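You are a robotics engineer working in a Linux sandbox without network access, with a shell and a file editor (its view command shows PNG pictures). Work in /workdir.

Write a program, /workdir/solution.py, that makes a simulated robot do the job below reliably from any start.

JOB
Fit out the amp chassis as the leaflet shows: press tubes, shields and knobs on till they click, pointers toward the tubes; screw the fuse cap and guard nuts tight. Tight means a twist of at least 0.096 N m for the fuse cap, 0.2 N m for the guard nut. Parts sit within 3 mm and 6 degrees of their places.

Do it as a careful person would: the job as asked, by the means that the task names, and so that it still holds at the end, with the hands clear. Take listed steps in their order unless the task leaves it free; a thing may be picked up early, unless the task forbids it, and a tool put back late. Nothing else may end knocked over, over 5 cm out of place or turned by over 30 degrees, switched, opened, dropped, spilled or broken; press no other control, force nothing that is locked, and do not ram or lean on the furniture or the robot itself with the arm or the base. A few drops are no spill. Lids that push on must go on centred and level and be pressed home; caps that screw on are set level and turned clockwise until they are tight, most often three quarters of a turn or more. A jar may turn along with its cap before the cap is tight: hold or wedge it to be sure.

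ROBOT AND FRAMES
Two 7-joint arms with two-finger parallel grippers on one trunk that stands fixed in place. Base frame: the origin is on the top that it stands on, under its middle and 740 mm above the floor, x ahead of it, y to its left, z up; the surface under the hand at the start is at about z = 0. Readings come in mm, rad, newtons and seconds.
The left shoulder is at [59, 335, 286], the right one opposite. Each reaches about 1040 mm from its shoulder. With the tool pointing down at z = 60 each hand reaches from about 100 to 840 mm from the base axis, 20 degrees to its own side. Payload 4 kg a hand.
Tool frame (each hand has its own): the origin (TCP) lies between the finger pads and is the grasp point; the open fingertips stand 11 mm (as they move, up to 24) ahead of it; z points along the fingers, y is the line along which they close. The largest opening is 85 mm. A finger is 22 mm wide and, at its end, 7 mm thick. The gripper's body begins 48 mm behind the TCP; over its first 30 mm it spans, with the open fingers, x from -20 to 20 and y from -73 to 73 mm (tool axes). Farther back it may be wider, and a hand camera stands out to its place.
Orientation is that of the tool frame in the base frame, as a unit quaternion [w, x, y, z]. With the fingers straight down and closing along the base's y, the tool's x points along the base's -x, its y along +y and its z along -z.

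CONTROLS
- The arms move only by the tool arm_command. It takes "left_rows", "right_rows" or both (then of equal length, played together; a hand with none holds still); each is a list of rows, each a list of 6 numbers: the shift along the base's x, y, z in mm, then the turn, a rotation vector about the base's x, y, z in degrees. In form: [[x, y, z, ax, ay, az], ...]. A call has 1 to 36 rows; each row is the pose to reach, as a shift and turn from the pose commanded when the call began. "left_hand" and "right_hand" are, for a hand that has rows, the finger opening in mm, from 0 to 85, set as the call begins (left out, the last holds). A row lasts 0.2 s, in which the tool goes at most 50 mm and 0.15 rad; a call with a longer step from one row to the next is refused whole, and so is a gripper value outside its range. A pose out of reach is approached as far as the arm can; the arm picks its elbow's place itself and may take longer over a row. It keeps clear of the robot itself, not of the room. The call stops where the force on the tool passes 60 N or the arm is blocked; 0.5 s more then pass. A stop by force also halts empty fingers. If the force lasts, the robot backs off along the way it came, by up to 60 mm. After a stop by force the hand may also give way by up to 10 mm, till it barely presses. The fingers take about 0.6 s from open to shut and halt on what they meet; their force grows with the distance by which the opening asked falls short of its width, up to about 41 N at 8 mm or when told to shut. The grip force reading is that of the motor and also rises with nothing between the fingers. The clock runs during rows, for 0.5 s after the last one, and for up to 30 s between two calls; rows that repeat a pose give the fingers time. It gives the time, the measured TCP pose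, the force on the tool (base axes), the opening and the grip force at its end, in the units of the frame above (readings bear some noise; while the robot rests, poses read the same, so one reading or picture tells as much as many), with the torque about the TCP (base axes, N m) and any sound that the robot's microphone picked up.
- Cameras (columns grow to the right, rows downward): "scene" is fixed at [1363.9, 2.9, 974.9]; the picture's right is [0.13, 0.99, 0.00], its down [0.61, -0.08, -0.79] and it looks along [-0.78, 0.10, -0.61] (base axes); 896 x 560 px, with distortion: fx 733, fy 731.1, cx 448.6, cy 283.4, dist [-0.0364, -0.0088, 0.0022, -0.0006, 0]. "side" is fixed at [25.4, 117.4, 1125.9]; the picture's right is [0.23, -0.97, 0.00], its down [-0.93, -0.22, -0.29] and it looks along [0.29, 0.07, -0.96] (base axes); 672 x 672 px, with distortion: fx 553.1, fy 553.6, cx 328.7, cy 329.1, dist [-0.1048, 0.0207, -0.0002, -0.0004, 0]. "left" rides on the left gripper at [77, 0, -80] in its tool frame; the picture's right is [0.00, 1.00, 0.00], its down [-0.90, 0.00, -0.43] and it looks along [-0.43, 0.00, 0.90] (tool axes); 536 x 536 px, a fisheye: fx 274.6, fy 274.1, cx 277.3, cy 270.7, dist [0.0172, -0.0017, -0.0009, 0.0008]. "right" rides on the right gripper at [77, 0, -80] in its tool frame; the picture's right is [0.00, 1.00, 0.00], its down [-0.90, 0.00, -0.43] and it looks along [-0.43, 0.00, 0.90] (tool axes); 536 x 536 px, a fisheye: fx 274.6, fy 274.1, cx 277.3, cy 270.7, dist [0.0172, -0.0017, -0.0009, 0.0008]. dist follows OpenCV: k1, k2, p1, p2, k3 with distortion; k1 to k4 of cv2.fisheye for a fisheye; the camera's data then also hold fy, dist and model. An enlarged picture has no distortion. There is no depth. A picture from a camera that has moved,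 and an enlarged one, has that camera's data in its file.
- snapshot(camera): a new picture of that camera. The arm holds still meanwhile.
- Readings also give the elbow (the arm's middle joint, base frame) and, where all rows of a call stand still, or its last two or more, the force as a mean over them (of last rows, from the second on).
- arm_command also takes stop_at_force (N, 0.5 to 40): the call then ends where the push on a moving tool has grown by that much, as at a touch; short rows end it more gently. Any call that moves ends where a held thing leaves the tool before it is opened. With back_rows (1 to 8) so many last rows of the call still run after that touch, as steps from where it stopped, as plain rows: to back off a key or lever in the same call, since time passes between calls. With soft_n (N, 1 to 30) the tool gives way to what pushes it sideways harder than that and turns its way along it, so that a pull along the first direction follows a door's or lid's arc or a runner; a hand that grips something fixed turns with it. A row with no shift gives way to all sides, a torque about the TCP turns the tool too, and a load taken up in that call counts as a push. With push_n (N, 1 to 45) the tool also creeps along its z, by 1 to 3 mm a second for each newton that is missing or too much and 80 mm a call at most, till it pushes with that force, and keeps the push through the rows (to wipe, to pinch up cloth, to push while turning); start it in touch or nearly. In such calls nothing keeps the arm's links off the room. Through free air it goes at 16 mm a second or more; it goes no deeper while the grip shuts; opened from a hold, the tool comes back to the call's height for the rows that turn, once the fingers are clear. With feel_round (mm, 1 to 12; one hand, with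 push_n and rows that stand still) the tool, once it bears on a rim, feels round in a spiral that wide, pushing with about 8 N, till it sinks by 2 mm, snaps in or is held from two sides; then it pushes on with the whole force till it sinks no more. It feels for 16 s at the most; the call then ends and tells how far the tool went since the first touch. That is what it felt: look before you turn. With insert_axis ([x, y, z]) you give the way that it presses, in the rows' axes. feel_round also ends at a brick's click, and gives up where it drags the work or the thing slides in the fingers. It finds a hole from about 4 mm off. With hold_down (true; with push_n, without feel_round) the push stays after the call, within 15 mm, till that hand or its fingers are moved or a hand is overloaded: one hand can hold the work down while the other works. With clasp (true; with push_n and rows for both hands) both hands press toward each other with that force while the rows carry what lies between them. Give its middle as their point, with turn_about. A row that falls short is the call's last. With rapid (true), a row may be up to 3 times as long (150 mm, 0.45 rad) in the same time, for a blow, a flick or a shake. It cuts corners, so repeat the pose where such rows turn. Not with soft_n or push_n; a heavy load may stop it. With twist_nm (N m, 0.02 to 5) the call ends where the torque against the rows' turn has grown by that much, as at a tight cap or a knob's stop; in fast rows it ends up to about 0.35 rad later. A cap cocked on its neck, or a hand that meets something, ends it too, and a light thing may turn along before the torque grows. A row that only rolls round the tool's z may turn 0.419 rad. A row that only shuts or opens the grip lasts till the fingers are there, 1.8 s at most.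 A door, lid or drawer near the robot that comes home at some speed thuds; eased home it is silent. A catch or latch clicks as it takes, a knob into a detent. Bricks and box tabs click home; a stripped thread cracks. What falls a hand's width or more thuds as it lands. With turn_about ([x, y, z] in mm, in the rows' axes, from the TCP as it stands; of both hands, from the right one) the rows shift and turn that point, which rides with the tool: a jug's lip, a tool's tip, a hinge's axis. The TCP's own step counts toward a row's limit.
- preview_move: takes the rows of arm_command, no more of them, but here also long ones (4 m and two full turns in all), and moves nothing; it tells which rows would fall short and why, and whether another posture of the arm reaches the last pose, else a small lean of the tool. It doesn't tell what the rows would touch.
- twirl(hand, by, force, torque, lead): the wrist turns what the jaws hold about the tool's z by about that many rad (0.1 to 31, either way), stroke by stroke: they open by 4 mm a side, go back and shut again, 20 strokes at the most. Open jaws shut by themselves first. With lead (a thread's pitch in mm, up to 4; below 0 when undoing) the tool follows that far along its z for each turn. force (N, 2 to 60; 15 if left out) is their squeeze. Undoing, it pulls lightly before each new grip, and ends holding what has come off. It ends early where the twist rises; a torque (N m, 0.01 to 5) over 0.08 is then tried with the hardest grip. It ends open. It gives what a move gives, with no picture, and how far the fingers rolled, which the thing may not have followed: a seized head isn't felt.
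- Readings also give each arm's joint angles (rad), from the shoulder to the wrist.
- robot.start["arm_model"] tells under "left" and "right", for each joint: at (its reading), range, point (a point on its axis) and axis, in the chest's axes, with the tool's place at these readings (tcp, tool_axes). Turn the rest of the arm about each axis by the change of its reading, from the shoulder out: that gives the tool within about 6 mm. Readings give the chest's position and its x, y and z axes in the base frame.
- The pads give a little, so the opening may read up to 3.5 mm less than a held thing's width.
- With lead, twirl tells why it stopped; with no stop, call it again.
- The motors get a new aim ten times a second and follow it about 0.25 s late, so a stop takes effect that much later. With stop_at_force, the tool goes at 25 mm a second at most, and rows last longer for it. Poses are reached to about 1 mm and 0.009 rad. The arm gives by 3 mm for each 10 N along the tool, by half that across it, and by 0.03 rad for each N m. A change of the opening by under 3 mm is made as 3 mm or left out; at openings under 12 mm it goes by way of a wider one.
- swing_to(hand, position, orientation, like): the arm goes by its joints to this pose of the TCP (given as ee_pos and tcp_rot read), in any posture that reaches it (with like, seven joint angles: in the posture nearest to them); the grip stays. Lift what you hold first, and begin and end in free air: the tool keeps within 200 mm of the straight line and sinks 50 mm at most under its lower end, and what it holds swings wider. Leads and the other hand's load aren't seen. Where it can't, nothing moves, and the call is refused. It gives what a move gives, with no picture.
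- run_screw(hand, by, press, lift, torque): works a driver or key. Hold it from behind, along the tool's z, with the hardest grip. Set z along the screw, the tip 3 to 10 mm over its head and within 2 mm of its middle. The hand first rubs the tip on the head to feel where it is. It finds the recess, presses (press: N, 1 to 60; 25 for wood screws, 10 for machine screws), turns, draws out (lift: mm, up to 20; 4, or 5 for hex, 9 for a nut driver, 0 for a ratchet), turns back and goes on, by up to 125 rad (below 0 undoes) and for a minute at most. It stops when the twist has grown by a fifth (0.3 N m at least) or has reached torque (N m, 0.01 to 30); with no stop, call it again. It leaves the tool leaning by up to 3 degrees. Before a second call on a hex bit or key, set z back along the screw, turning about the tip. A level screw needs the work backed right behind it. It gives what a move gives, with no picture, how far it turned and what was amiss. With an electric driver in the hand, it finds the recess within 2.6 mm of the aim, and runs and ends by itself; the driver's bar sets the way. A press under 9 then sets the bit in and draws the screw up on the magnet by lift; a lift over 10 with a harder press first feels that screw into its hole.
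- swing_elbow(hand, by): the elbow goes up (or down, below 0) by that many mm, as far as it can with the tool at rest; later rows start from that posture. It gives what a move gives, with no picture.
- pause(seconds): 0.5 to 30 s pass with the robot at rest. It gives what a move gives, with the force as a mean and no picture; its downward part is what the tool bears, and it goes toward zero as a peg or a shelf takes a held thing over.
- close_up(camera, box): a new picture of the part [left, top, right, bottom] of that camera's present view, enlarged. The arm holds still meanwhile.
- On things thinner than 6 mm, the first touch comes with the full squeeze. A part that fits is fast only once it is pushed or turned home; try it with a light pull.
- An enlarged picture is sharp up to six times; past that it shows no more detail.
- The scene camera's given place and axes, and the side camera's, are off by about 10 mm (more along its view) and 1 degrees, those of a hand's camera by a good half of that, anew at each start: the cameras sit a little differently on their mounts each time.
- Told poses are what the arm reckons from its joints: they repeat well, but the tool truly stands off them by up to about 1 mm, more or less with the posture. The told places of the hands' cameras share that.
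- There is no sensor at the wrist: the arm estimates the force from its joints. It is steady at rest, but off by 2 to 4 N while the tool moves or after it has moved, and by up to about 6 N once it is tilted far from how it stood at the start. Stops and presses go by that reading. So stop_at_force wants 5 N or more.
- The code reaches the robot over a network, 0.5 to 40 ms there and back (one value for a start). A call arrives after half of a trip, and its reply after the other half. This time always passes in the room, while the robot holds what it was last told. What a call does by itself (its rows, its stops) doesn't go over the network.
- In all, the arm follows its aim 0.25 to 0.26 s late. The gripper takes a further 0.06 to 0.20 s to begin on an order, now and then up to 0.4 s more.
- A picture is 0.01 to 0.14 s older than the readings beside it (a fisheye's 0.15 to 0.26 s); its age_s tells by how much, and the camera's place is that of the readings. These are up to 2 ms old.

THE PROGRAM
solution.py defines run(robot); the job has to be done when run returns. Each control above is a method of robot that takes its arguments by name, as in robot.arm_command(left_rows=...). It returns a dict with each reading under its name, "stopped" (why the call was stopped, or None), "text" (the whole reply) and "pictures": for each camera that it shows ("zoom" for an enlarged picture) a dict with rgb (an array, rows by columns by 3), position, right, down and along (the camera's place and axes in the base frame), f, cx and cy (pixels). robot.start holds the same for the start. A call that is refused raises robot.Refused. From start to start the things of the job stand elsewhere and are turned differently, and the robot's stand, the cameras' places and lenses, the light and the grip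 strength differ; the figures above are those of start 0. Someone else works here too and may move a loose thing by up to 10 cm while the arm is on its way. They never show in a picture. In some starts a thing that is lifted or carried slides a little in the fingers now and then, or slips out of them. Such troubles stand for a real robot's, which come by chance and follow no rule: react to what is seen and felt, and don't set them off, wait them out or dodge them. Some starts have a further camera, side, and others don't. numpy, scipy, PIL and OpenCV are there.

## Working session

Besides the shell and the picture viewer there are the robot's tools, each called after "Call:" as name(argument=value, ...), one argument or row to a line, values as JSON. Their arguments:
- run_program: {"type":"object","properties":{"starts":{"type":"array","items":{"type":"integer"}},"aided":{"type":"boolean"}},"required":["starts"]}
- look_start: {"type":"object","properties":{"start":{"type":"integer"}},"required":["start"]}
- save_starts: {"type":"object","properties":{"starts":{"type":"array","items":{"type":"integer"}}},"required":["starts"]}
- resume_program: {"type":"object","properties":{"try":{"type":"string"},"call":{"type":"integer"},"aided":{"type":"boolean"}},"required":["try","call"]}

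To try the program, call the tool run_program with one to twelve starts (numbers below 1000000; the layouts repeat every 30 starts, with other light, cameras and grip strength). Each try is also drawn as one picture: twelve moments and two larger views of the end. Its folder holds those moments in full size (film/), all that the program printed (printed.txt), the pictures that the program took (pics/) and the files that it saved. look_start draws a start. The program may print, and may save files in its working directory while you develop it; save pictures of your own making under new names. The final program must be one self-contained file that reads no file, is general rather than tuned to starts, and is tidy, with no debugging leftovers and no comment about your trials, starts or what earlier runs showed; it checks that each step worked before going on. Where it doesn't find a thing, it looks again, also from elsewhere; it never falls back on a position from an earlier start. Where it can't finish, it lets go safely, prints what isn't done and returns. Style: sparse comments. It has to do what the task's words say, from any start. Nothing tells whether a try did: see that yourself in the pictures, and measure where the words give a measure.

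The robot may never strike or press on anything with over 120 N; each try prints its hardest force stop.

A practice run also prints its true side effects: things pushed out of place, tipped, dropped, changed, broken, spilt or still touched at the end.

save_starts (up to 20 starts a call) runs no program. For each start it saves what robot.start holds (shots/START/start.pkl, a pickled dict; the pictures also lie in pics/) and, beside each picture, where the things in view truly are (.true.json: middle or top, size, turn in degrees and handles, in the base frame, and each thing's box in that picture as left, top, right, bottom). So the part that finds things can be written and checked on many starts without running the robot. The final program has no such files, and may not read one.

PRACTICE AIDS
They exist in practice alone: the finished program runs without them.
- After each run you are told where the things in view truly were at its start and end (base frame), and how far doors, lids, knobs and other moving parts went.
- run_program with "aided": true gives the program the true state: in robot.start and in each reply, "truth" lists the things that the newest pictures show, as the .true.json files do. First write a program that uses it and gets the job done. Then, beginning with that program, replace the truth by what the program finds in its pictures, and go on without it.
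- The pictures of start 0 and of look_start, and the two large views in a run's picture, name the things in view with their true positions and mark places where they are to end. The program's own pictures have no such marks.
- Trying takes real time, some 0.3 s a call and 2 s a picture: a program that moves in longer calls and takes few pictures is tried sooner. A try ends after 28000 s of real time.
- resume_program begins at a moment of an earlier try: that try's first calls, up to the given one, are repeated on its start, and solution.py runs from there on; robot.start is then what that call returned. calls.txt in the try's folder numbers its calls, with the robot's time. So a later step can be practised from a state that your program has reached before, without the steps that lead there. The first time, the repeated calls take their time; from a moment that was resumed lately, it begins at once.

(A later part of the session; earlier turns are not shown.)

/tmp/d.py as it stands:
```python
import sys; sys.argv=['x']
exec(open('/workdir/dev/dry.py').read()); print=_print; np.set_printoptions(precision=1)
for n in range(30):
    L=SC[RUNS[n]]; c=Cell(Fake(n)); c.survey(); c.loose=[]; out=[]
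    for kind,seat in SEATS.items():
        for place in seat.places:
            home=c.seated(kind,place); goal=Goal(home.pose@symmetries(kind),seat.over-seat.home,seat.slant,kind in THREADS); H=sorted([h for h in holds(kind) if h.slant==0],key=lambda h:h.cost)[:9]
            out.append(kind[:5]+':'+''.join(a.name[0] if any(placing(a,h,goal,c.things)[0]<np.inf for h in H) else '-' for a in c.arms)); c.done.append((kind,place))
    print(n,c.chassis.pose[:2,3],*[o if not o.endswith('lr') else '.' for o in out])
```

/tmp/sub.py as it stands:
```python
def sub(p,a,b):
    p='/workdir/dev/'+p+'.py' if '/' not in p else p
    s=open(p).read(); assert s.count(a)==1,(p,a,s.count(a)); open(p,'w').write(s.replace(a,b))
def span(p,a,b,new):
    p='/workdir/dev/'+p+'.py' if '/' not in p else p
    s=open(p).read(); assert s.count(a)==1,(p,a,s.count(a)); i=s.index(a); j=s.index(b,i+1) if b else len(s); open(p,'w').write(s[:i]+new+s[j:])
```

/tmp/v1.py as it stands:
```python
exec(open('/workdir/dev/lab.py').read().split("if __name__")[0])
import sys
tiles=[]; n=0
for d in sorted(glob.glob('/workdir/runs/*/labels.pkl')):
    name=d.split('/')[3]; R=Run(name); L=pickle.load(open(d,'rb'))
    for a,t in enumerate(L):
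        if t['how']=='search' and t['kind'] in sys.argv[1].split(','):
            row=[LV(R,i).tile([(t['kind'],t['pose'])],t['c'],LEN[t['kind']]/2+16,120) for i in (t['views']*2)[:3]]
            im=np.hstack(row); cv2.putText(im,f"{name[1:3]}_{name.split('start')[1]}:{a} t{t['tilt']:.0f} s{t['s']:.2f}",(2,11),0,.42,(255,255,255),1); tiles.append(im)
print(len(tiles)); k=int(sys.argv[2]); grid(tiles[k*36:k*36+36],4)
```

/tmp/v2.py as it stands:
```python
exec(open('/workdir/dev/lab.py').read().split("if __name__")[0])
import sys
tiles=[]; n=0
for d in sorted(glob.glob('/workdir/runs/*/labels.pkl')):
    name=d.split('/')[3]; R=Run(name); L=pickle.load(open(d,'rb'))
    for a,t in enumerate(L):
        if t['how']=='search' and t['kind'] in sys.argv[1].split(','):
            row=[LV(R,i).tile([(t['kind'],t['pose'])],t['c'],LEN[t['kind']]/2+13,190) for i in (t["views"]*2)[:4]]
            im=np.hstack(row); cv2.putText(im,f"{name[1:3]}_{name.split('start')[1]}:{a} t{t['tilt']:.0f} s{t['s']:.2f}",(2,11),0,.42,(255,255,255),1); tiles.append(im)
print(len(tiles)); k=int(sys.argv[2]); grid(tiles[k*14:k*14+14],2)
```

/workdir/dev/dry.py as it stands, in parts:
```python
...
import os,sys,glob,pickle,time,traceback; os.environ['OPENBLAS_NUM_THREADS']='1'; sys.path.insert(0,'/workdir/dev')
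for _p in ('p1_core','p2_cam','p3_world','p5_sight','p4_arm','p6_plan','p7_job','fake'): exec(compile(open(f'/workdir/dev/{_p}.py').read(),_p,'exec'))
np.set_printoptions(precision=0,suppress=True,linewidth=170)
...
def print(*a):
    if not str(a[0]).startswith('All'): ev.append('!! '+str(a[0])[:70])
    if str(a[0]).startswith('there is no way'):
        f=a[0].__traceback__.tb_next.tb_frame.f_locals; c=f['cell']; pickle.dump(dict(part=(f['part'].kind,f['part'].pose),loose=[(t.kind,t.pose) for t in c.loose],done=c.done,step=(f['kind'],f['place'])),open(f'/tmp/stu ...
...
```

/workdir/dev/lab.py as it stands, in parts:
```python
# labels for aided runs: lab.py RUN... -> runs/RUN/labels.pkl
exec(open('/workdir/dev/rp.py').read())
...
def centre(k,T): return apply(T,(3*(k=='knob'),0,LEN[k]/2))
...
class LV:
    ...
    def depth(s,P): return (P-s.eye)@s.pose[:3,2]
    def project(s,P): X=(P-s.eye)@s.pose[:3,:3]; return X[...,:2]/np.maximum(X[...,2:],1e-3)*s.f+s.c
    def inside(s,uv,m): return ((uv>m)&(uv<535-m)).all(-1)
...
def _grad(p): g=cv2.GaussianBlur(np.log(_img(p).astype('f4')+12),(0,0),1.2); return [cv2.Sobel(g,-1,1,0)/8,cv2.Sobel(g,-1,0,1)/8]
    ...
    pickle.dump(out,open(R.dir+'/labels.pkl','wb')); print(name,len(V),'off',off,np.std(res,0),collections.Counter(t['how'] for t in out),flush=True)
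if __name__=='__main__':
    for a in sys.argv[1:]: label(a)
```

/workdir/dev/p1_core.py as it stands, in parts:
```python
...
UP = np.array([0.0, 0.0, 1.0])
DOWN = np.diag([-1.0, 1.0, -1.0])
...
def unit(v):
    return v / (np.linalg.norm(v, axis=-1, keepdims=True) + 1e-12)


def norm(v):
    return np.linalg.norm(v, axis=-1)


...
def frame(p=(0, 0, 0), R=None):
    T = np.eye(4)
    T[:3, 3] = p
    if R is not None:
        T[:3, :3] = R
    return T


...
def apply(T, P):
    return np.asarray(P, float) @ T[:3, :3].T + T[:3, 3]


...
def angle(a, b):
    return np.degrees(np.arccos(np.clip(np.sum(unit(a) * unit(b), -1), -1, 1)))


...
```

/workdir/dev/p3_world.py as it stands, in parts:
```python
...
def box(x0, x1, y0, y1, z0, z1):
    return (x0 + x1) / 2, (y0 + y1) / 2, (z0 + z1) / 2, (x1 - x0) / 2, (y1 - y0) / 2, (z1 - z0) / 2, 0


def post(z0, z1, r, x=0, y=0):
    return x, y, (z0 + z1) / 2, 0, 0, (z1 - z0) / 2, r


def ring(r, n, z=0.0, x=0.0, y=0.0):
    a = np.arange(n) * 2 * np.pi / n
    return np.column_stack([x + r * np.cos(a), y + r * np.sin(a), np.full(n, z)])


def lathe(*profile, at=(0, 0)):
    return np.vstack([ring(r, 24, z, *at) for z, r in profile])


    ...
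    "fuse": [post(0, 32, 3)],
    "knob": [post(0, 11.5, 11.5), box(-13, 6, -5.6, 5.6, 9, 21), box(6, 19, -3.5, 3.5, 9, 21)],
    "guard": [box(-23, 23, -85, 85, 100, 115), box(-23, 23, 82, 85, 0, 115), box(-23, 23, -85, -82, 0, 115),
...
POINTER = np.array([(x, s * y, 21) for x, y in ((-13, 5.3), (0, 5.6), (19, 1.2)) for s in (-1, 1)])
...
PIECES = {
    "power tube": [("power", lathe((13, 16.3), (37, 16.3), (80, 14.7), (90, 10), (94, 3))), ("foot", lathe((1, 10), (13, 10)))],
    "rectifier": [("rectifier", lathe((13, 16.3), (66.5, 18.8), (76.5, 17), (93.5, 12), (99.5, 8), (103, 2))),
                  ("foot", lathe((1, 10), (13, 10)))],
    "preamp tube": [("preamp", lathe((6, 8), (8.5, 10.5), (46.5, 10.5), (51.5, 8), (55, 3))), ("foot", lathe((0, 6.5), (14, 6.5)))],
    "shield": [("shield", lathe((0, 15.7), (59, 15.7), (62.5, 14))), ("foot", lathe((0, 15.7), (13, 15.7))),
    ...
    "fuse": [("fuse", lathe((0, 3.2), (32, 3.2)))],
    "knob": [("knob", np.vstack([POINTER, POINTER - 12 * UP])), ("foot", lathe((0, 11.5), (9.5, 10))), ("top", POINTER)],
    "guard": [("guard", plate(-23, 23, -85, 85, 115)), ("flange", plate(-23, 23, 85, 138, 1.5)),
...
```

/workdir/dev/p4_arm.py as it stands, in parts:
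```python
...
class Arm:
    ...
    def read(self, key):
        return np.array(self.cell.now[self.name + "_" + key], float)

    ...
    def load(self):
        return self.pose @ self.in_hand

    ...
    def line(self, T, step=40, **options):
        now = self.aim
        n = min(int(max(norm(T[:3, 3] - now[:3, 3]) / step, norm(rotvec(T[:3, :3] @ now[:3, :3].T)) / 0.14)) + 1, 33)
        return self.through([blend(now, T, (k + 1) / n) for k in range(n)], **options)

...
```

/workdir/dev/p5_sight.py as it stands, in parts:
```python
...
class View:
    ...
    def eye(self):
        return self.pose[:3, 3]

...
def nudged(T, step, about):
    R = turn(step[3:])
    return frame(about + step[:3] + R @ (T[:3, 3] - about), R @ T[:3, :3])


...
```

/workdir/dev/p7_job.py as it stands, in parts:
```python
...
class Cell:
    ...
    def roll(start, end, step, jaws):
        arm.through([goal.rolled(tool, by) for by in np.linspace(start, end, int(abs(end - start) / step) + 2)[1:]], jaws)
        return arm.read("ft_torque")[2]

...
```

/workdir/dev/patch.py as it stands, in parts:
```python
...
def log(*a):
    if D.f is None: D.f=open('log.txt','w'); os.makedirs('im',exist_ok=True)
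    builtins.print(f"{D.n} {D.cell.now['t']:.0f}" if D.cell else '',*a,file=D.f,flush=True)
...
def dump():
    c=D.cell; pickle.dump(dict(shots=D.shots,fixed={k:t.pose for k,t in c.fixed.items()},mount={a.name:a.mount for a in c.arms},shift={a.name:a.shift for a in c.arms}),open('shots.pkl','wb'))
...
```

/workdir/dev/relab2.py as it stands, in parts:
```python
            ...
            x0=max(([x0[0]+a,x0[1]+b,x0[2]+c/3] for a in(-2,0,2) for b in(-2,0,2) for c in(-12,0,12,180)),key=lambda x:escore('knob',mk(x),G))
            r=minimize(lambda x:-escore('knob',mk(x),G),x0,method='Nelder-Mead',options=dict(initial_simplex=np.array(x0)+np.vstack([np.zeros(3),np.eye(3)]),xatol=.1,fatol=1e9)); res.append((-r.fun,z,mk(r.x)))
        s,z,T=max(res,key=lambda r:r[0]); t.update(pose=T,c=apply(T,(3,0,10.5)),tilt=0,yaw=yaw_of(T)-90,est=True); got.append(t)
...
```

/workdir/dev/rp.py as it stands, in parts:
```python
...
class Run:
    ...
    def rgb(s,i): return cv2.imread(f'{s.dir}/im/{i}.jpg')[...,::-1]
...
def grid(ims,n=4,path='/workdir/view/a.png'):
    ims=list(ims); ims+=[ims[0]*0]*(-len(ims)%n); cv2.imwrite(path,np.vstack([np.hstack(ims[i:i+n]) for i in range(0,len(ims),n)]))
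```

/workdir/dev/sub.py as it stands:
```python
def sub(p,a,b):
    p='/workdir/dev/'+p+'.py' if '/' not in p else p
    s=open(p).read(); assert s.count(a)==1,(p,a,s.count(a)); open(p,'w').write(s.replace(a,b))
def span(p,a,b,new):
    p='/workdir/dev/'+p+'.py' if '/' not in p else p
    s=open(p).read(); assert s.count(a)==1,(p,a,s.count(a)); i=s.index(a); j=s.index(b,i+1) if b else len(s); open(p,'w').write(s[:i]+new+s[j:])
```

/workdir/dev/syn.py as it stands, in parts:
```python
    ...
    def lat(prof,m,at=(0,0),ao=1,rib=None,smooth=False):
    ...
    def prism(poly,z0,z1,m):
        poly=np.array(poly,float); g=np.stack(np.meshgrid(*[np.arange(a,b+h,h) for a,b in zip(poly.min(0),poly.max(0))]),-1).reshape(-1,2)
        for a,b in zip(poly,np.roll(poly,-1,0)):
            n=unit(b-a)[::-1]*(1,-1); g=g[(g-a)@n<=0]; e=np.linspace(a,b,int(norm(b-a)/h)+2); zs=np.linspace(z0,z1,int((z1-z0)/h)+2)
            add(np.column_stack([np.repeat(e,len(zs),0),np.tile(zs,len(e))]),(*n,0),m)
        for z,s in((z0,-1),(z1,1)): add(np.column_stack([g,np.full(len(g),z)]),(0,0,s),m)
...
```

View /workdir/view/a.png

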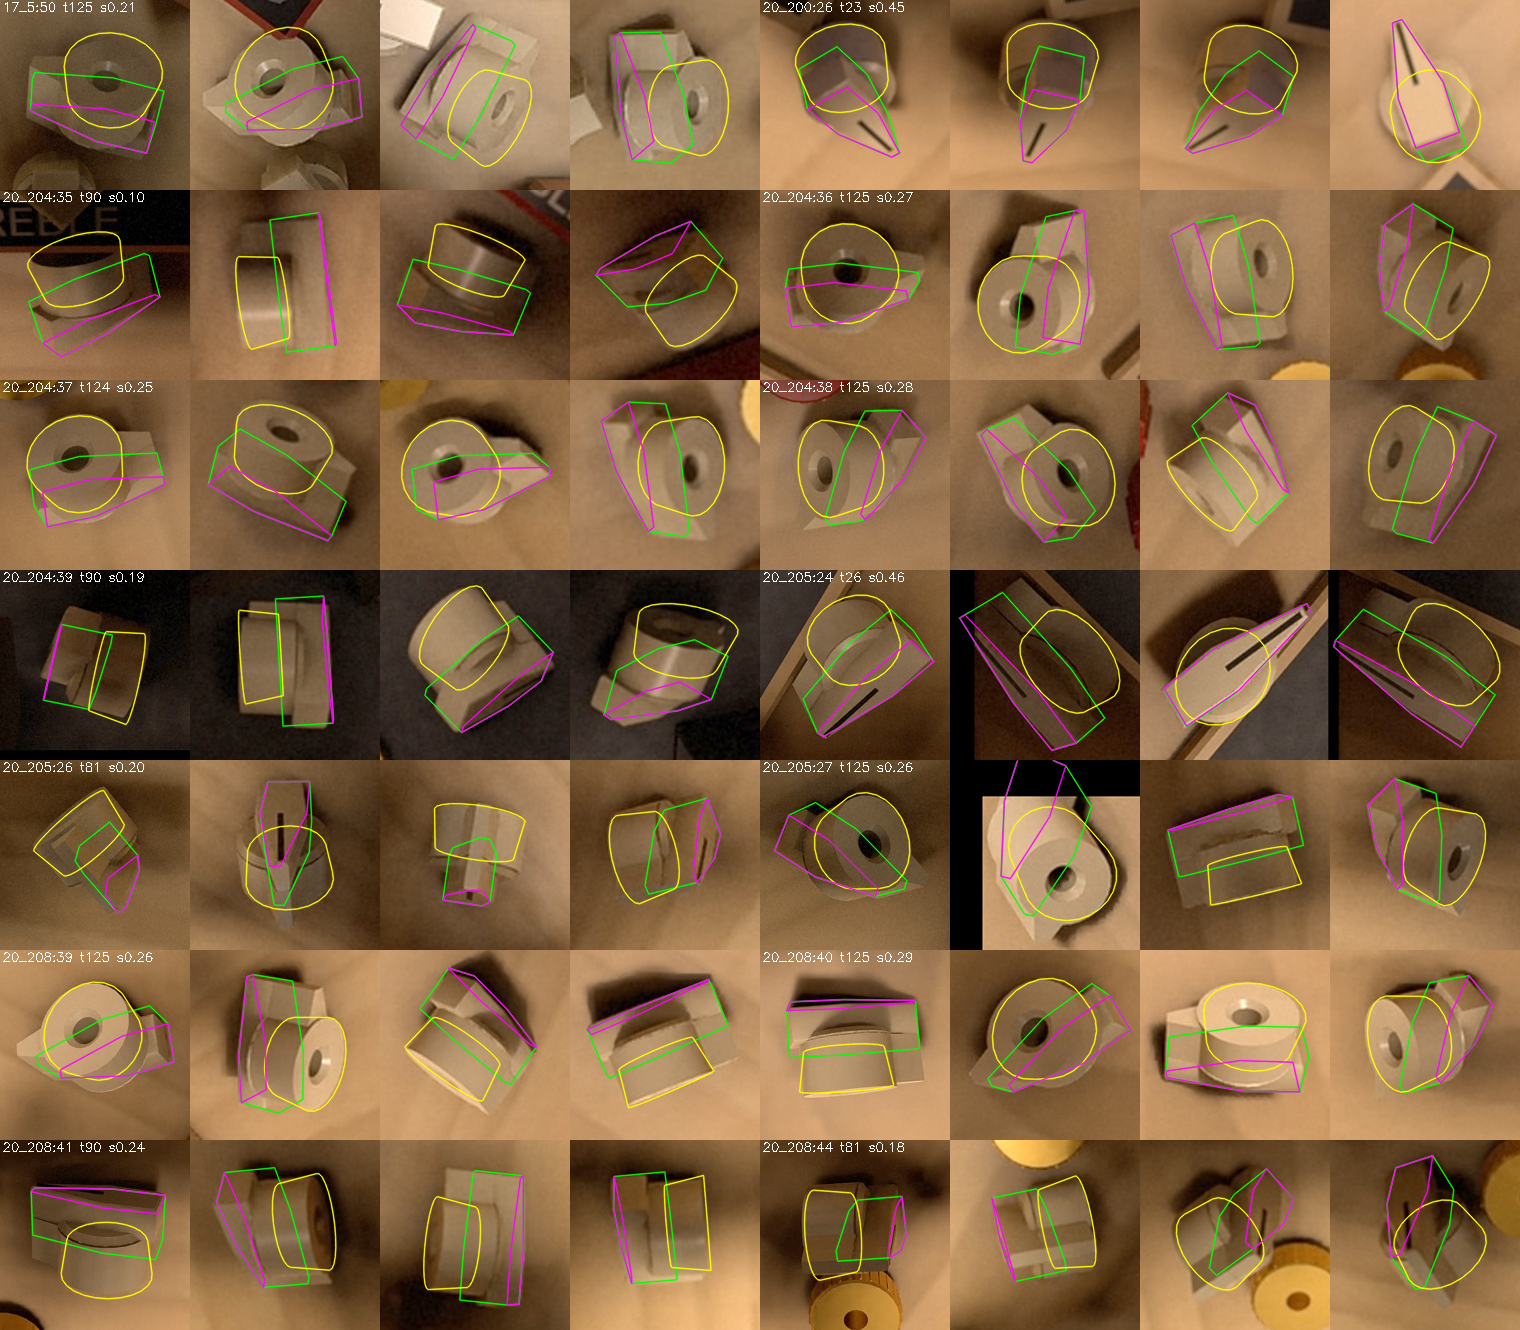

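```bash
cd /workdir/dev; cat > /tmp/v3.py <<'E'
exec(open('/workdir/dev/lab.py').read().split("if __name__")[0])
tiles=[]
for name,a,plane in (('020_start204',35,'xz'),('020_start210',33,'xz'),('020_start208',41,'xz'),('020_start208',40,'xz'),('020_start205',26,'yz'),('020_start208',44,'yz'),('020_start208',39,'xy'),('020_start204',37,'xy')):
    R=Run(name); t=pickle.load(open(R.dir+'/labels.pkl','rb'))[a]; T=t['pose']; ax={'xz':1,'yz':0,'xy':2}[plane]
    V=[LV(R,i) for i in range(*t['span'])]; V=[v for v in V if v.inside(v.project(t['c']),40) and v.depth(t['c'])/v.f<.6]
    v=max(V,key=lambda v:abs(unit(v.eye-t['c'])@T[:3,ax])); print(name,a,angle(v.eye-t['c'],T[:3,ax]),v.depth(t['c'])/v.f)
    k=8; u=np.arange(-22,26,1/k); w=np.arange(-24,24,1/k); U,W=np.meshgrid(u,w)
    P={'xz':np.dstack([U,0*U,10-W]),'yz':np.dstack([0*U,U,10-W]),'xy':np.dstack([U,W,0*U+5])}[plane]
    uv=v.project(apply(T,P)).astype('f4'); im=cv2.remap(v.rgb[...,::-1].copy(),uv,None,cv2.INTER_CUBIC).astype('f4'); im=(255*(im/im.max())**.9).astype('u1')
    for x in range(-20,26,5): cv2.line(im,((x+22)*k,0),((x+22)*k,8 if x else 400),(255,255,0),1); cv2.putText(im,str(x),((x+22)*k-8,20),0,.35,(255,255,0))
    for z in range(-10,31,5): y=(10-z+24)*k; cv2.line(im,(0,y),(8 if z else 400,y),(255,255,0),1); cv2.putText(im,str(z),(10,y+3),0,.35,(255,255,0))
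    tiles.append(im)
grid(tiles,4)
E
python3 /tmp/v3.py; grep -n "knob" syn.py | cut -c1-420
```

```text
020_start204 35 5.265148633859463 0.4695560961748151
020_start210 33 173.85480343076176 0.39389452881837766
020_start208 41 14.335329305282627 0.4416928500310706
020_start208 40 166.67224222889416 0.19128670995690444
020_start205 26 11.159717683374353 0.45247067277375635
020_start208 44 19.31599835659285 0.19028961705391004
020_start208 39 169.6674180212209 0.4715592257204067
020_start204 37 150.82586404775822 0.5072599212274056
30:    if kind=='knob':
91:        t=SC[RUNS[n]][j]; k=t['kind']; v=good(views(RUNS[n],load=False),t,6)[i]; h=LEN[k]/2+(12 if k in('knob','guard nut') else 6); real=tile(v,[],t['c'],h,240)
97:    rng=np.random.default_rng(int(sys.argv[1])); N={'knob':2200,'guard nut':900,'fuse cap':700,'fuse':400,'shield':500,'preamp tube':600,'power tube':450,'rectifier':400}
```

View /workdir/view/a.png

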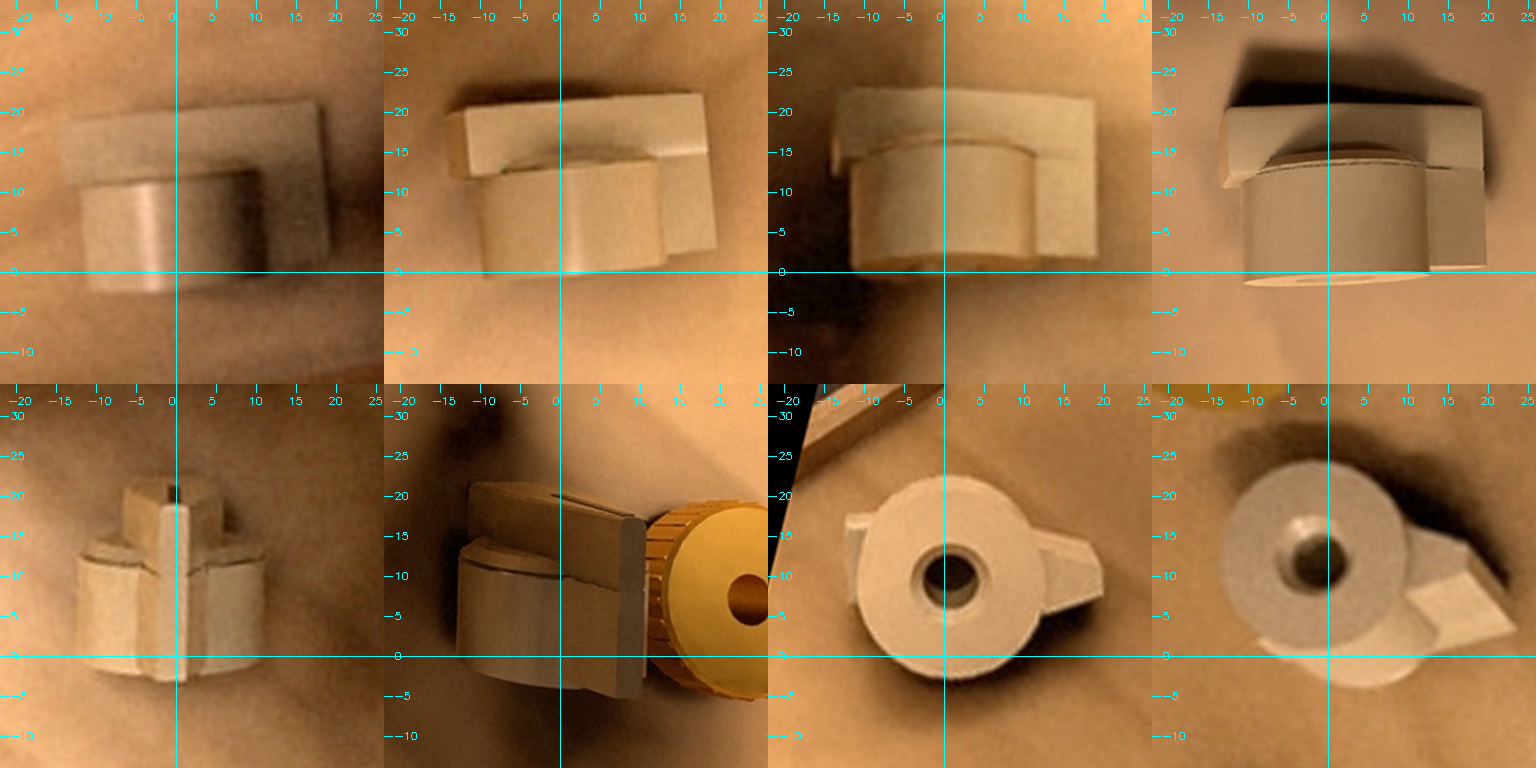

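```bash
cd /workdir/dev; sed -n 1,40p syn.py | cut -c1-330; sed -n 74,110p syn.py | cut -c1-400; cat lab0.py | head -30 | cut -c1-260; ls -la ../*.pkl
```

```text
# point-splat renderer for the parts
exec(open('/workdir/dev/relab.py').read().split("if __name__=='__main__':\n    ims")[0])
MAT=dict(cream=(.72,.66,.5,0,60),ink=(.03,.025,.02,0,20),brass=(.9,.52,.1,.85,18),red=(.48,.02,.012,0,50),alu=(.7,.68,.66,.85,14),steel=(.62,.6,.58,.95,70),plate=(.13,.125,.12,.7,50),
  black=(.025,.022,.02,0,50),brown=(.33,.085,.025,0,50),white=(.85,.85,.8,0,10),mica=(.75,.68,.55,0,20),glass=(.35,.35,.35,0,120),dark=(.07,.065,.06,.5,10),key=(.12,.11,.1,.8,60),getter=(.33,.32,.32,.95,40))
MI={k:i for i,k in enumerate(MAT)}; MT=np.array(list(MAT.values()),'f4')
def model(kind,h):
    out=[]
    def add(P,N,m,ao=1): out.append(np.column_stack([P,np.broadcast_to(N,P.shape),np.broadcast_to(MI[m],len(P)),np.broadcast_to(ao,len(P))]).astype('f4'))
    def lat(prof,m,at=(0,0),ao=1,rib=None,smooth=False):
        prof=np.array(prof,float); ns=unit(np.diff(prof,axis=0))[:,::-1]*(-1,1)
        for i,(a,b) in enumerate(zip(prof,prof[1:])):
            for s in np.linspace(0,1,int(norm(b-a)/h)+2):
                z,r=a+s*(b-a); n=ns[i]
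                if smooth: n=unit(n+(1-s)*ns[max(i-1,0)]+s*ns[min(i+1,len(ns)-1)])
                t=np.linspace(0,2*np.pi,int(2*np.pi*r/h*(1.5 if rib else 1))+3)+np.random.rand(); rr=r+0*t; tn=t
                if rib and r>rib[2]: u=np.cos(rib[0]*t); rr=r+rib[1]*(np.clip(u*1.5,-1,1)-1)/2; tn=t+np.sin(rib[0]*t)*.8*(abs(u)<.8)
                add(np.column_stack([at[0]+rr*np.cos(t),at[1]+rr*np.sin(t),z+0*t]),np.column_stack([n[1]*np.cos(tn),n[1]*np.sin(tn),n[0]+0*t]),m,ao*(1 if not rib or r<=rib[2] else .85+.15*np.cos(rib[0]*t)))
    def cyl(z0,z1,r,m,at=(0,0)): lat([(z0,0),(z0,r),(z1,r),(z1,0)],m,at)
    def prism(poly,z0,z1,m):
        poly=np.array(poly,float); g=np.stack(np.meshgrid(*[np.arange(a,b+h,h) for a,b in zip(poly.min(0),poly.max(0))]),-1).reshape(-1,2)
        for a,b in zip(poly,np.roll(poly,-1,0)):
            n=unit(b-a)[::-1]*(1,-1); g=g[(g-a)@n<=0]; e=np.linspace(a,b,int(norm(b-a)/h)+2); zs=np.linspace(z0,z1,int((z1-z0)/h)+2)
            add(np.column_stack([np.repeat(e,len(zs),0),np.tile(zs,len(e))]),(*n,0),m)
        for z,s in((z0,-1),(z1,1)): add(np.column_stack([g,np.full(len(g),z)]),(0,0,s),m)
    rect=lambda a,b:[(-a,-b),(a,-b),(a,b),(-a,b)]
    oct8=lambda a,b:[(-a+2,-b),(a-2,-b),(a,-b+2),(a,b-2),(a-2,b),(-a+2,b),(-a,b-2),(-a,-b+2)]
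    def octal(m,text):
        cyl(0,13,3.9,'key'); [cyl(2,13,1.2,'steel',p[:2]) for p in ring(8.74,8)]; lat([(13,0),(13,15.5),(14,16.3),(37,16.3),(37,0)],m)
        im=np.zeros((40,520),'u1'); cv2.putText(im,text,(5,34),0,1.25,255,5); v,u=np.nonzero(im); t=u*.19/16.4; add(np.column_stack([16.6*np.cos(t),16.6*np.sin(t),28.5-v*.17]),np.column_stack([np.cos(t),np.sin(t),0*t]),'white')
    if kind=='knob':
        lat([(0,3.2),(0,11.5),(3,11.4),(9.5,10),(9.5,0)],'cream'); lat([(9,0),(9,3.2),(0,3.2)],'cream',ao=.3)
        prism([(-13,-5.3),(0,-5.6),(19,-1.2),(19,1.2),(0,5.6),(-13,5.3)],9,21,'cream'); prism(np.array(rect(7.5,.6))+(10.5,0),21,21.3,'ink')
    if kind=='guard nut':
        lat([(0,3),(0,7.5),(4,7.5)],'brass'); lat([(4,7.5),(4,12.5),(13,12.5),(13,3)],'brass',rib=(28,.5,12)); lat([(13,3),(0,3)],'brass',ao=.4)
    if kind=='fuse cap':
        lat([(0,7),(0,11.6),(5,11.6)],'red'); lat([(5,11.6),(5,12.2),(22,12.2),(22,11.6)],'red',rib=(18,.55,11.7)); lat([(22,11.6),(23,11),(23,0)],'red'); lat([(18,0),(18,7),(0,7)],'red',ao=.2)
    if kind=='fuse': cyl(0,6,3.2,'steel'); cyl(26,32,3.2,'steel'); cyl(6,26,.35,'steel'); lat([(6,2.9),(26,2.9)],'glass')
    if kind=='shield':
        lat([(0,14.3),(0,15.3),(11,15.3),(12.5,16),(13.5,16),(15,15.3),(58.5,15.3),(62.5,13.8),(62.5,7.4),(61.5,7.4)],'alu'); lat([(61.5,7.4),(61.5,13),(58,14.3),(0,14.3)],'alu',ao=.15)
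    if kind=='power tube':
def mod(k): return model(k,PX[k]*.58)
def sprite(k,rng):
    u=rng.random(); tl=0 if u<.3 else rng.uniform(0,65) if u<.55 else rng.normal(90,8) if u<.85 else rng.uniform(65,180)
    if LEN[k]>40 and u<.3: tl=rng.uniform(0,95)
    d=rng.uniform(110,400); off=turn(np.r_[rng.normal(size=2)*.22,0]); view=turn(np.r_[rng.normal(size=2)*.33,0]); up=view@vec(0,0,-1)
    R=off@view@np.diag([1.,-1,-1])@turn(UP,rng.uniform(0,360))@turn((0,1,0),tl)@turn(UP,rng.uniform(0,360)); mid=vec(0,0,LEN[k]/2); T=frame(off@vec(0,0,d)-R@mid,R); f=T[2,3]*0+apply(T,mid)[2]/PX[k]
    f*=1-.35*LEN[k]/d; pr=lambda P:(lambda X:X[:,:2]/X[:,2:]*f)(apply(T,P)); b=pr(np.vstack([P for _,P in PIECES[k]]+[UP*LEN[k]])); c=8-b.min(0); W,H=(np.ptp(b,axis=0)/2).astype(int)*2+18
    im=cv2.resize(render(mod(k),T,f,c,(H,W),light(rng,off@up)),(W//2,H//2),interpolation=cv2.INTER_AREA); im[...,3]**=1.15
    polys=[(l,cv2.approxPolyDP(cv2.convexHull(((pr(P)+c+.5)/2-.5).astype('f4')),.06,True)[:,0]) for l,P in PIECES[k]+[('core',mid+BALL*5)]]
    enc=np.dstack([np.sqrt(np.clip(im[...,:3]/2,0,1)),im[...,3]])
    return dict(kind=k,png=cv2.imencode('.png',np.round(enc*255).astype('u1'))[1],polys=[p for p in polys if len(p[1])>2],mm=2*apply(T,mid)[2]/f,mid=(pr(mid[None])[0]+c)/2)
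BALL=np.vstack([ring(np.cos(a),12,np.sin(a)) for a in np.radians([-60,-30,0,30,60])]+[UP,-UP])
if __name__=='__main__':
  if sys.argv[1]=='cmp':
    SC=pickle.load(open('/workdir/dev/scenes.pkl','rb')); rng=np.random.default_rng(1); ims=[]
    first=lambda kind,lo,hi,k=0:[(n,j) for n,d in enumerate(RUNS) for j,t in enumerate(SC[d]) if t['kind']==kind and lo<=t['tilt']<=hi and not t.get('est')][k]
    for n,j,i in [(4,20,0),(4,20,2),(17,12,1),(21,19,0),(2,19,0),(*first('fuse',0,5,3),0),(*first('shield',0,5),0),(*first('shield',88,92,2),0),(*first('preamp tube',88,92,8),0),(*first('preamp tube',88,92,12),0),(*first('power tube',88,95,2),0),(*first('rectifier',85,95,2),0)]:
        t=SC[RUNS[n]][j]; k=t['kind']; v=good(views(RUNS[n],load=False),t,6)[i]; h=LEN[k]/2+(12 if k in('knob','guard nut') else 6); real=tile(v,[],t['c'],h,240)
        T=inv(v.pose)@t['pose']; X=apply(inv(v.pose),t['c']); m=int(2*h/PX[k]); f=m/2/h*X[2]; im=cv2.resize(render(mod(k),T,f,m/2-X[:2]/X[2]*f,(m,m),light(rng,UP@v.pose[:3,:3])),(240,240),interpolation=cv2.INTER_AREA)
        syn=(255*np.clip(im[...,:3]+(1-im[...,3:])*(.25,.14,.06),0,1)**(.7/2.2)).astype('u1')[...,::-1]
        cv2.drawContours(real,cv2.findContours((im[...,3]>.06).astype('u1'),cv2.RETR_LIST,cv2.CHAIN_APPROX_NONE)[0],-1,(0,255,0),1); ims+=[real,syn]
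    cv2.imwrite('/workdir/view/a.png',grid(ims,6))
  else:
    rng=np.random.default_rng(int(sys.argv[1])); N={'knob':2200,'guard nut':900,'fuse cap':700,'fuse':400,'shield':500,'preamp tube':600,'power tube':450,'rectifier':400}
    pickle.dump([sprite(k,rng) for k,n in N.items() for _ in range(n)],open(f'/workdir/sprites{sys.argv[1]}.pkl','wb'))
# first labels: truth centres + azimuth by template alignment
exec(open('/workdir/dev/d.py').read())
NAME={'power tube':'power tube','rectifier tube':'rectifier','preamp tube':'preamp tube','tube shield':'shield','guard nut':'guard nut','fuse cap':'fuse cap','fuse':'fuse','pointer knob':'knob','tube guard':'guard'}
LEN={'power tube':94,'rectifier':103,'preamp tube':59,'shield':62.5,'guard nut':13,'fuse cap':23,'fuse':32,'knob':21,'guard':115}
RAD={'power tube':16.5,'rectifier':19,'preamp tube':10.5,'shield':16,'guard nut':12.5,'fuse cap':12,'fuse':3,'knob':12,'guard':115}
def direction(az,t): az,t=np.radians([az,t]); return vec(np.sin(t)*np.cos(az),np.sin(t)*np.sin(az),np.cos(t))
def in_hand_area(v,uv):
    B=hand_balls(round(min(v.s['w'],85))); P=apply(v.tool,B[:,:3]); z=(P-v.pose[:3,3])@v.pose[:3,2]; k=z>25
    return (norm(v.project(P[k])-uv)<(B[k,3]+6)*v.f/z[k]+10).any()
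def good(V,p,n=4,maxd=330):
    c=p['c']; out=[]
    for v in V[p['span'][0]:p['span'][1]]:
        r=c-v.pose[:3,3]; uv=v.project(c)
        if r@v.pose[:3,2]>50 and v.inside(uv,60) and not in_hand_area(v,uv) and not in_hand_area(v,uv+(0,30)): out.append((norm(r)/v.f*(1+(angle(r,-UP)/35)**2),v))
    return [v for _,v in sorted(out,key=lambda o:o[0])[:n]]
def patch(v,c,a,L,R,s=1):
    r=c-v.pose[:3,3]; y=unit(np.cross(r,a)); return ortho(v,frame(c,np.column_stack([a,y,np.cross(a,y)])),(-L,L+.01),(-R,R+.01),s)
if __name__=='__main__':
  DB={}
  for d in RUNS:
    V=views(d,load=False); P=[]
    for v in V:
        for t in v.s['truth']:
            if t['name'] not in NAME: continue
            m=[p for p in P if p['kind']==NAME[t['name']] and norm(p['c']-t['centre'])<3]
            if m: m[0]['seen'].append(v.i)
            else: P.append(dict(kind=NAME[t['name']],c=vec(*t['centre']),tilt=t['tilt'],yaw=t['yaw'],seen=[v.i]))
    for p in P:
        p['span']=(p['seen'][0],p['seen'][-1]+1) if p['kind']=='shield' and d.endswith('t91') else (0,len(V)); del p['seen']
        p['az']=p['yaw']+90
-rw-r--r-- 1 agent agent 275747258 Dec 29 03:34 ../data_a.pkl
-rw-r--r-- 1 agent agent   1528470 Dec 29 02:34 ../net0.pkl
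-rw-r--r-- 1 agent agent   1528470 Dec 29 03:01 ../net1.pkl
-rw-r--r-- 1 agent agent   1528762 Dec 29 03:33 ../net1b.pkl
-rw-r--r-- 1 agent agent   1528762 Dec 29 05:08 ../net2.pkl
-rw-r--r-- 1 agent agent  34550618 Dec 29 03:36 ../sprites1.pkl
-rw-r--r-- 1 agent agent  34906581 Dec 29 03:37 ../sprites2.pkl
```

```bash
cd /workdir/dev; python3 - <<'E'
exec(open('/workdir/dev/sub.py').read())
sub('p3_world','''[post(0, 11.5, 11.5), box(-13, 6, -5.6, 5.6, 9, 21), box(6, 19, -3.5, 3.5, 9, 21)]''','''[post(0, 12.5, 11.5), box(-13, 6, -5.6, 5.6, 12, 21), box(6, 19, -3.5, 3.5, 1, 21)]''')
sub('p3_world','''[("knob", np.vstack([POINTER, POINTER - 12 * UP])), ("foot", lathe((0, 11.5), (9.5, 10))), ("top", POINTER)]''','''[("knob", np.vstack([POINTER, POINTER[:4] - 9 * UP, POINTER[4:] - 20 * UP])), ("foot", lathe((0, 11.5), (12, 11.5))),
             ("top", POINTER)]''')
s=open('syn.py').read()
s=s.replace("lat([(0,3.2),(0,11.5),(3,11.4),(9.5,10),(9.5,0)],'cream'); lat([(9,0),(9,3.2),(0,3.2)],'cream',ao=.3)","lat([(1.2,3.1),(0,4.3),(0,11.5),(12,11.5),(12,11.1),(13.5,10),(13.5,0)],'cream'); lat([(11,0),(11,3.1),(1.2,3.1)],'cream',ao=.25); prism([(10,-3.3),(19,-1.2),(19,1.2),(10,3.3)],1,12,'cream')")
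s=s.replace("(-13,5.3)],9,21,'cream')","(-13,5.3)],12,21,'cream')")
open('syn.py','w').write(s)
E
sed -e 's/k\*36:k\*36+36\],4/k*44:k*44+44],4/' /tmp/v1.py > /tmp/v4.py; python3 /tmp/v4.py "guard nut,fuse cap" 0
```

```text
29
```

View /workdir/view/a.png

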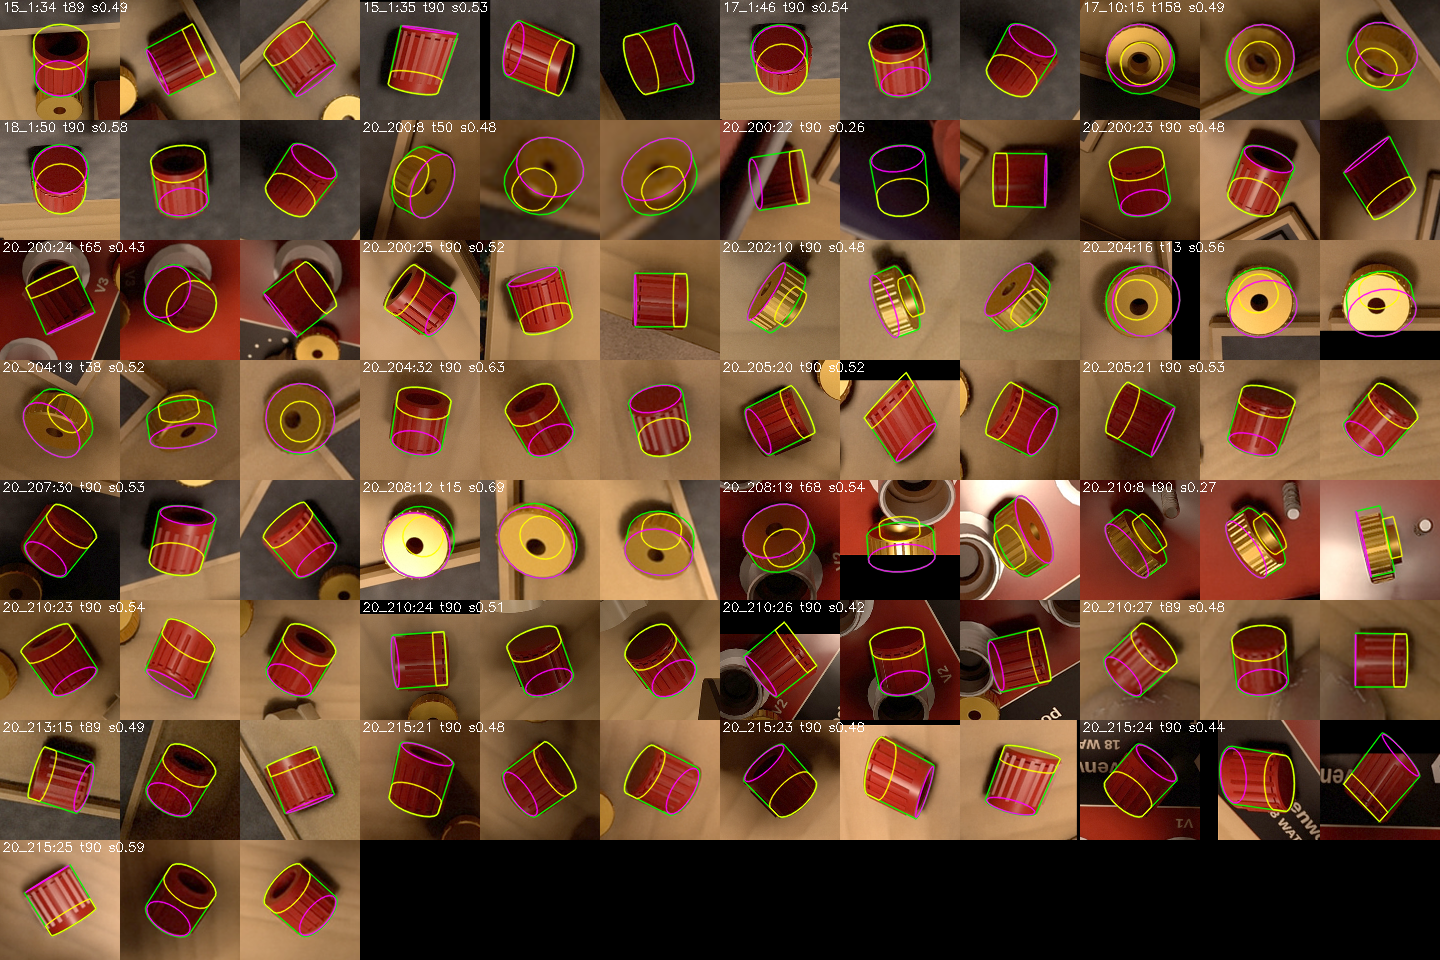

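```bash
cd /workdir/dev; cat > lab2.py <<'E'
# second pass: cap direction by its hole, knobs by edges
exec(open('/workdir/dev/lab.py').read().split("if __name__")[0])
from scipy.optimize import minimize
from scipy.spatial import ConvexHull
def pix(v,P): return cv2.remap(v.rgb,v.project(P).astype('f4')[None],None,cv2.INTER_LINEAR)[0].astype('f4')[:,0]
def hole(T,G):
    s=w=0
    for v in G:
        for z,sg in((0,-1),(23,1)):
            c=sg*unit(v.eye-apply(T,(0,0,z)))@T[:3,2]
            if c>.25:
                a,b=pix(v,apply(T,np.vstack([ring(r,12,z) for r in(1.5,3,4.5)]))),pix(v,apply(T,np.vstack([ring(r,16,z) for r in(8.8,9.8)])))
                s+=-sg*c*(np.log(np.median(b)+5)-np.log(np.median(a)+5)-.15); w+=c
    return s/(w+.01),w
def kscore(T,G):
    out=[]
    for v in G:
        g=_grad(v.path); m=np.zeros((536,536),'u1'); H=[cv2.convexHull(v.project(apply(T,P)).astype('f4')) for _,P in PIECES['knob'][:2]]; s=w=0
        for j,h in enumerate(H):
            h=h[:,0]; e=np.roll(h,-1,0)-h; L=norm(e); c=np.cumsum(L); t=np.linspace(0,c[-1],70,endpoint=False); i=np.searchsorted(c,t,'right').clip(0,len(h)-1)
            p=h[i]+e[i]*(1-(c[i]-t)/L[i])[:,None]; n=unit(e[i])[:,::-1]*(1,-1); o=H[1-j][:,0]; eo=np.roll(o,-1,0)-o; no=unit(eo)[:,::-1]*(1,-1); out_=((p[:,None]-o)*no).sum(-1).max(1)>0
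            a=np.dstack([cv2.remap(g[k],p.astype('f4')[None],None,cv2.INTER_LINEAR) for k in (0,1)])[0]; ww=(out_+.15)*c[-1]
            s+=(np.sqrt(norm(a[:,:3]*n[:,:1]+a[:,3:]*n[:,1:]))*ww).sum(); w+=ww.sum()
        out.append(s/w)
    return np.mean(out)
KP=np.vstack([P for _,P in PIECES['knob']]+[ring(11.5,120,0),ring(11.5,120,12)])
for d in sorted(glob.glob('/workdir/runs/*/labels.pkl')):
    name=d.split('/')[3]; L=pickle.load(open(d,'rb')); R=Run(name)
    for a,t in enumerate(L):
        if t['pose'] is None or t['how']=='exact': continue
        G=[LV(R,i) for i in t['views']]
        if t['kind']=='fuse cap' and abs(t['tilt']-90)<4:
            s,w=hole(t['pose'],G); print(name,a,t['how'],round(s,2),round(w,1))
            if s<0: t['pose']=t['pose']@frame((0,0,23),DOWN)
            if abs(s)<.04: t['pose']=None
        if t['kind']=='knob' and t['how']=='search':
            T0=t['pose']; c=centre('knob',T0); best=[]; flat=abs(t['tilt']-90)<2
            def make(x):
                T=nudged(T0,np.r_[x[:3],0,0,x[3]/20],c)
                return nudged(T,np.r_[0,0,0,T[:3,2]*x[4]/20],c) if flat else T
            for y in(-1.5,0,1.5):
                r=minimize(lambda x:-kscore(make(x),G)*(1-.004*(x[:3]**2*(1,1,2)).sum()),np.zeros(5),method='Nelder-Mead',options=dict(initial_simplex=np.vstack([np.zeros(5),np.eye(5)])+(0,0,0,y,0),maxfev=160)); best.append((r.fun,tuple(r.x)))
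            f,x=min(best); t['pose']=make(np.array(x)); print(name,a,'knob',t['tilt'],np.array(x),round(kscore(T0,G),3),round(-f,3),'up',t['pose'][2,:3]*100,'low',apply(t['pose'],KP)[:,2].min().round(1))
    pickle.dump(L,open(d.replace('labels','labels2'),'wb'))
E
python3 lab2.py; sed -i 's/labels.pkl/labels2.pkl/' /tmp/v?.py;  sed -e 's/+16,120) for i in (t\[.views.\]\*2)\[:3\]/+12,130) for i in (t["views"]*2)[:4]/' -e 's/k\*36:k\*36+36\],4/k*36:k*36+36],3/' /tmp/v1.py > /tmp/v2.py; python3 /tmp/v2.py knob 0
```

```text
015_start1 33 ref 0.99 2.7
015_start1 34 search 1.08 1.5
015_start1 35 search 1.24 1.1
015_start2 13 ref 0.0 0
017_start1 45 ref 1.46 1.5
017_start1 46 search 0.31 1.8
017_start2 42 ref 1.9 2.6
017_start5 50 knob 125 [-2.9  0.1 -1.2  0.2  2.1] 0.248 0.314 up [-20.3 -79.4 -57.4] low -1.2
017_start8 47 ref 1.45 2.9
018_start1 49 ref 1.19 1.5
018_start1 50 search 0.21 1.8
019_start1 17 ref 1.08 2.7
020_start200 22 search 0.03 0.5
020_start200 23 search -0.64 0.8
020_start200 25 search 1.51 0.5
020_start200 26 knob 23 [ 0.2  0.2 -0.8  0.6  1.3] 0.313 0.329 up [-39.   -2.2  92.1] low -3.3
020_start202 19 ref 0.21 0.7
020_start204 32 search 0.29 1.2
020_start204 35 knob 90 [ 0.8  0.5  0.4 -2.6 -1.3] 0.242 0.329 up [-55.4  83.2   0. ] low 0.3
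020_start204 36 knob 125 [-0.  -0.   0.4  0.6  0.5] 0.319 0.328 up [-22.1  78.9 -57.4] low -0.3
020_start204 37 knob 124 [-0.1 -0.5  0.2 -0.4  0.6] 0.3 0.317 up [  0.8  82.9 -55.9] low 0.4
020_start204 38 knob 125 [ 0.1  1.1 -0.2  0.7  0.5] 0.24 0.292 up [-18.5 -79.8 -57.4] low -0.4
020_start204 39 knob 90 [ 1.3  1.3  0.   0.8 -0.9] 0.294 0.349 up [ 53.8 -84.3   0. ] low 4.7
020_start205 20 search 0.0 0
020_start205 21 search -0.14 1.0
020_start205 24 knob 26 [-0.2 -0.6 -0.2  0.   2.4] 0.38 0.409 up [  7.5 -43.2  89.9] low 0.3
020_start205 26 knob 81 [-0.7  0.5 -0.5  0.9  1.2] 0.239 0.281 up [98.2 11.  15.6] low -0.3
020_start205 27 knob 125 [-0.7  0.   0.2 -0.   2.9] 0.326 0.369 up [-20.3  79.4 -57.4] low 0.2
020_start207 29 ref 0.27 0.9
020_start207 30 search -0.8 1.1
020_start208 39 knob 125 [ 0.8 -0.9  0.  -1.1  0.9] 0.316 0.345 up [-23.  -78.6 -57.4] low -0.7
020_start208 40 knob 125 [ 0.6 -0.9  0.2  0.4 -0.2] 0.298 0.37 up [-17.6 -80.  -57.4] low 0.1
020_start208 41 knob 90 [-0.9 -0.1  0.4  0.1 -0.1] 0.283 0.345 up [-26.3  96.5   0. ] low 0.5
020_start208 44 knob 81 [-0.9  0.6 -0.5  0.3  0.7] 0.273 0.321 up [96.4 21.5 15.6] low -0.9
020_start208 45 knob 125 [ 0.3  0.2  0.7 -1.3  0.8] 0.601 0.67 up [-23.  -78.6 -57.4] low 54.0
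020_start208 46 knob 125 [-0.3 -0.7  0.5  1.4  0.1] 0.494 0.633 up [-14.1 -80.7 -57.4] low 54.3
020_start208 49 knob 90 [-0.3  1.   0.9 -1.4 -1.9] 0.395 0.526 up [-9.4 99.6  0. ] low 8.6
020_start210 23 search 0.52 0.7
020_start210 24 search -0.06 0.8
020_start210 26 search -0.17 0.8
020_start210 27 search -0.14 1.1
020_start210 30 knob 125 [ 0.5  0.2 -0.1 -0.1  0.6] 0.299 0.319 up [-19.4 -79.6 -57.4] low 0.1
020_start210 31 knob 90 [-0.   0.  -0.4 -0.7 -0.6] 0.311 0.329 up [ 52.7 -85.    0. ] low -0.1
020_start210 33 knob 90 [-0.5 -0.6  0.2  1.9  4.3] 0.224 0.298 up [-21.4 -97.7   0. ] low 0.5
020_start213 15 search 0.58 0.4
020_start213 18 knob 125 [ 0.1 -0.4  0.2 -6.5  3.6] 0.268 0.328 up [ -2.5  81.9 -57.4] low -0.8
020_start215 21 search -0.35 1.3
020_start215 22 ref -0.3 1.2
020_start215 23 search -0.35 0.3
020_start215 24 search -0.06 1.1
020_start215 25 search 0.54 0.8
020_start215 27 knob 90 [ 0.4 -0.9  0.4  2.1 -0.3] 0.312 0.372 up [48.8 87.3  0. ] low 0.3
020_start215 28 knob 125 [ 0.1 -0.2  0.6 -0.8  0.4] 0.315 0.331 up [-18.5  79.8 -57.4] low 0.5
020_start215 29 knob 81 [ 0.3  0.2  0.1 -0.2  1.2] 0.341 0.35 up [98.8  0.  15.6] low 0.0
020_start215 34 knob 77 [-0.1  0.1  0.6  2.1  0.2] 0.463 0.549 up [-22.1  94.9  22.5] low 54.5
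020_start218 14 ref 1.06 0.4
020_start218 16 knob 125 [ 1.5 -0.1  0.6 -2.1  0.7] 0.284 0.339 up [-27.6 -77.1 -57.4] low -0.3
26
```

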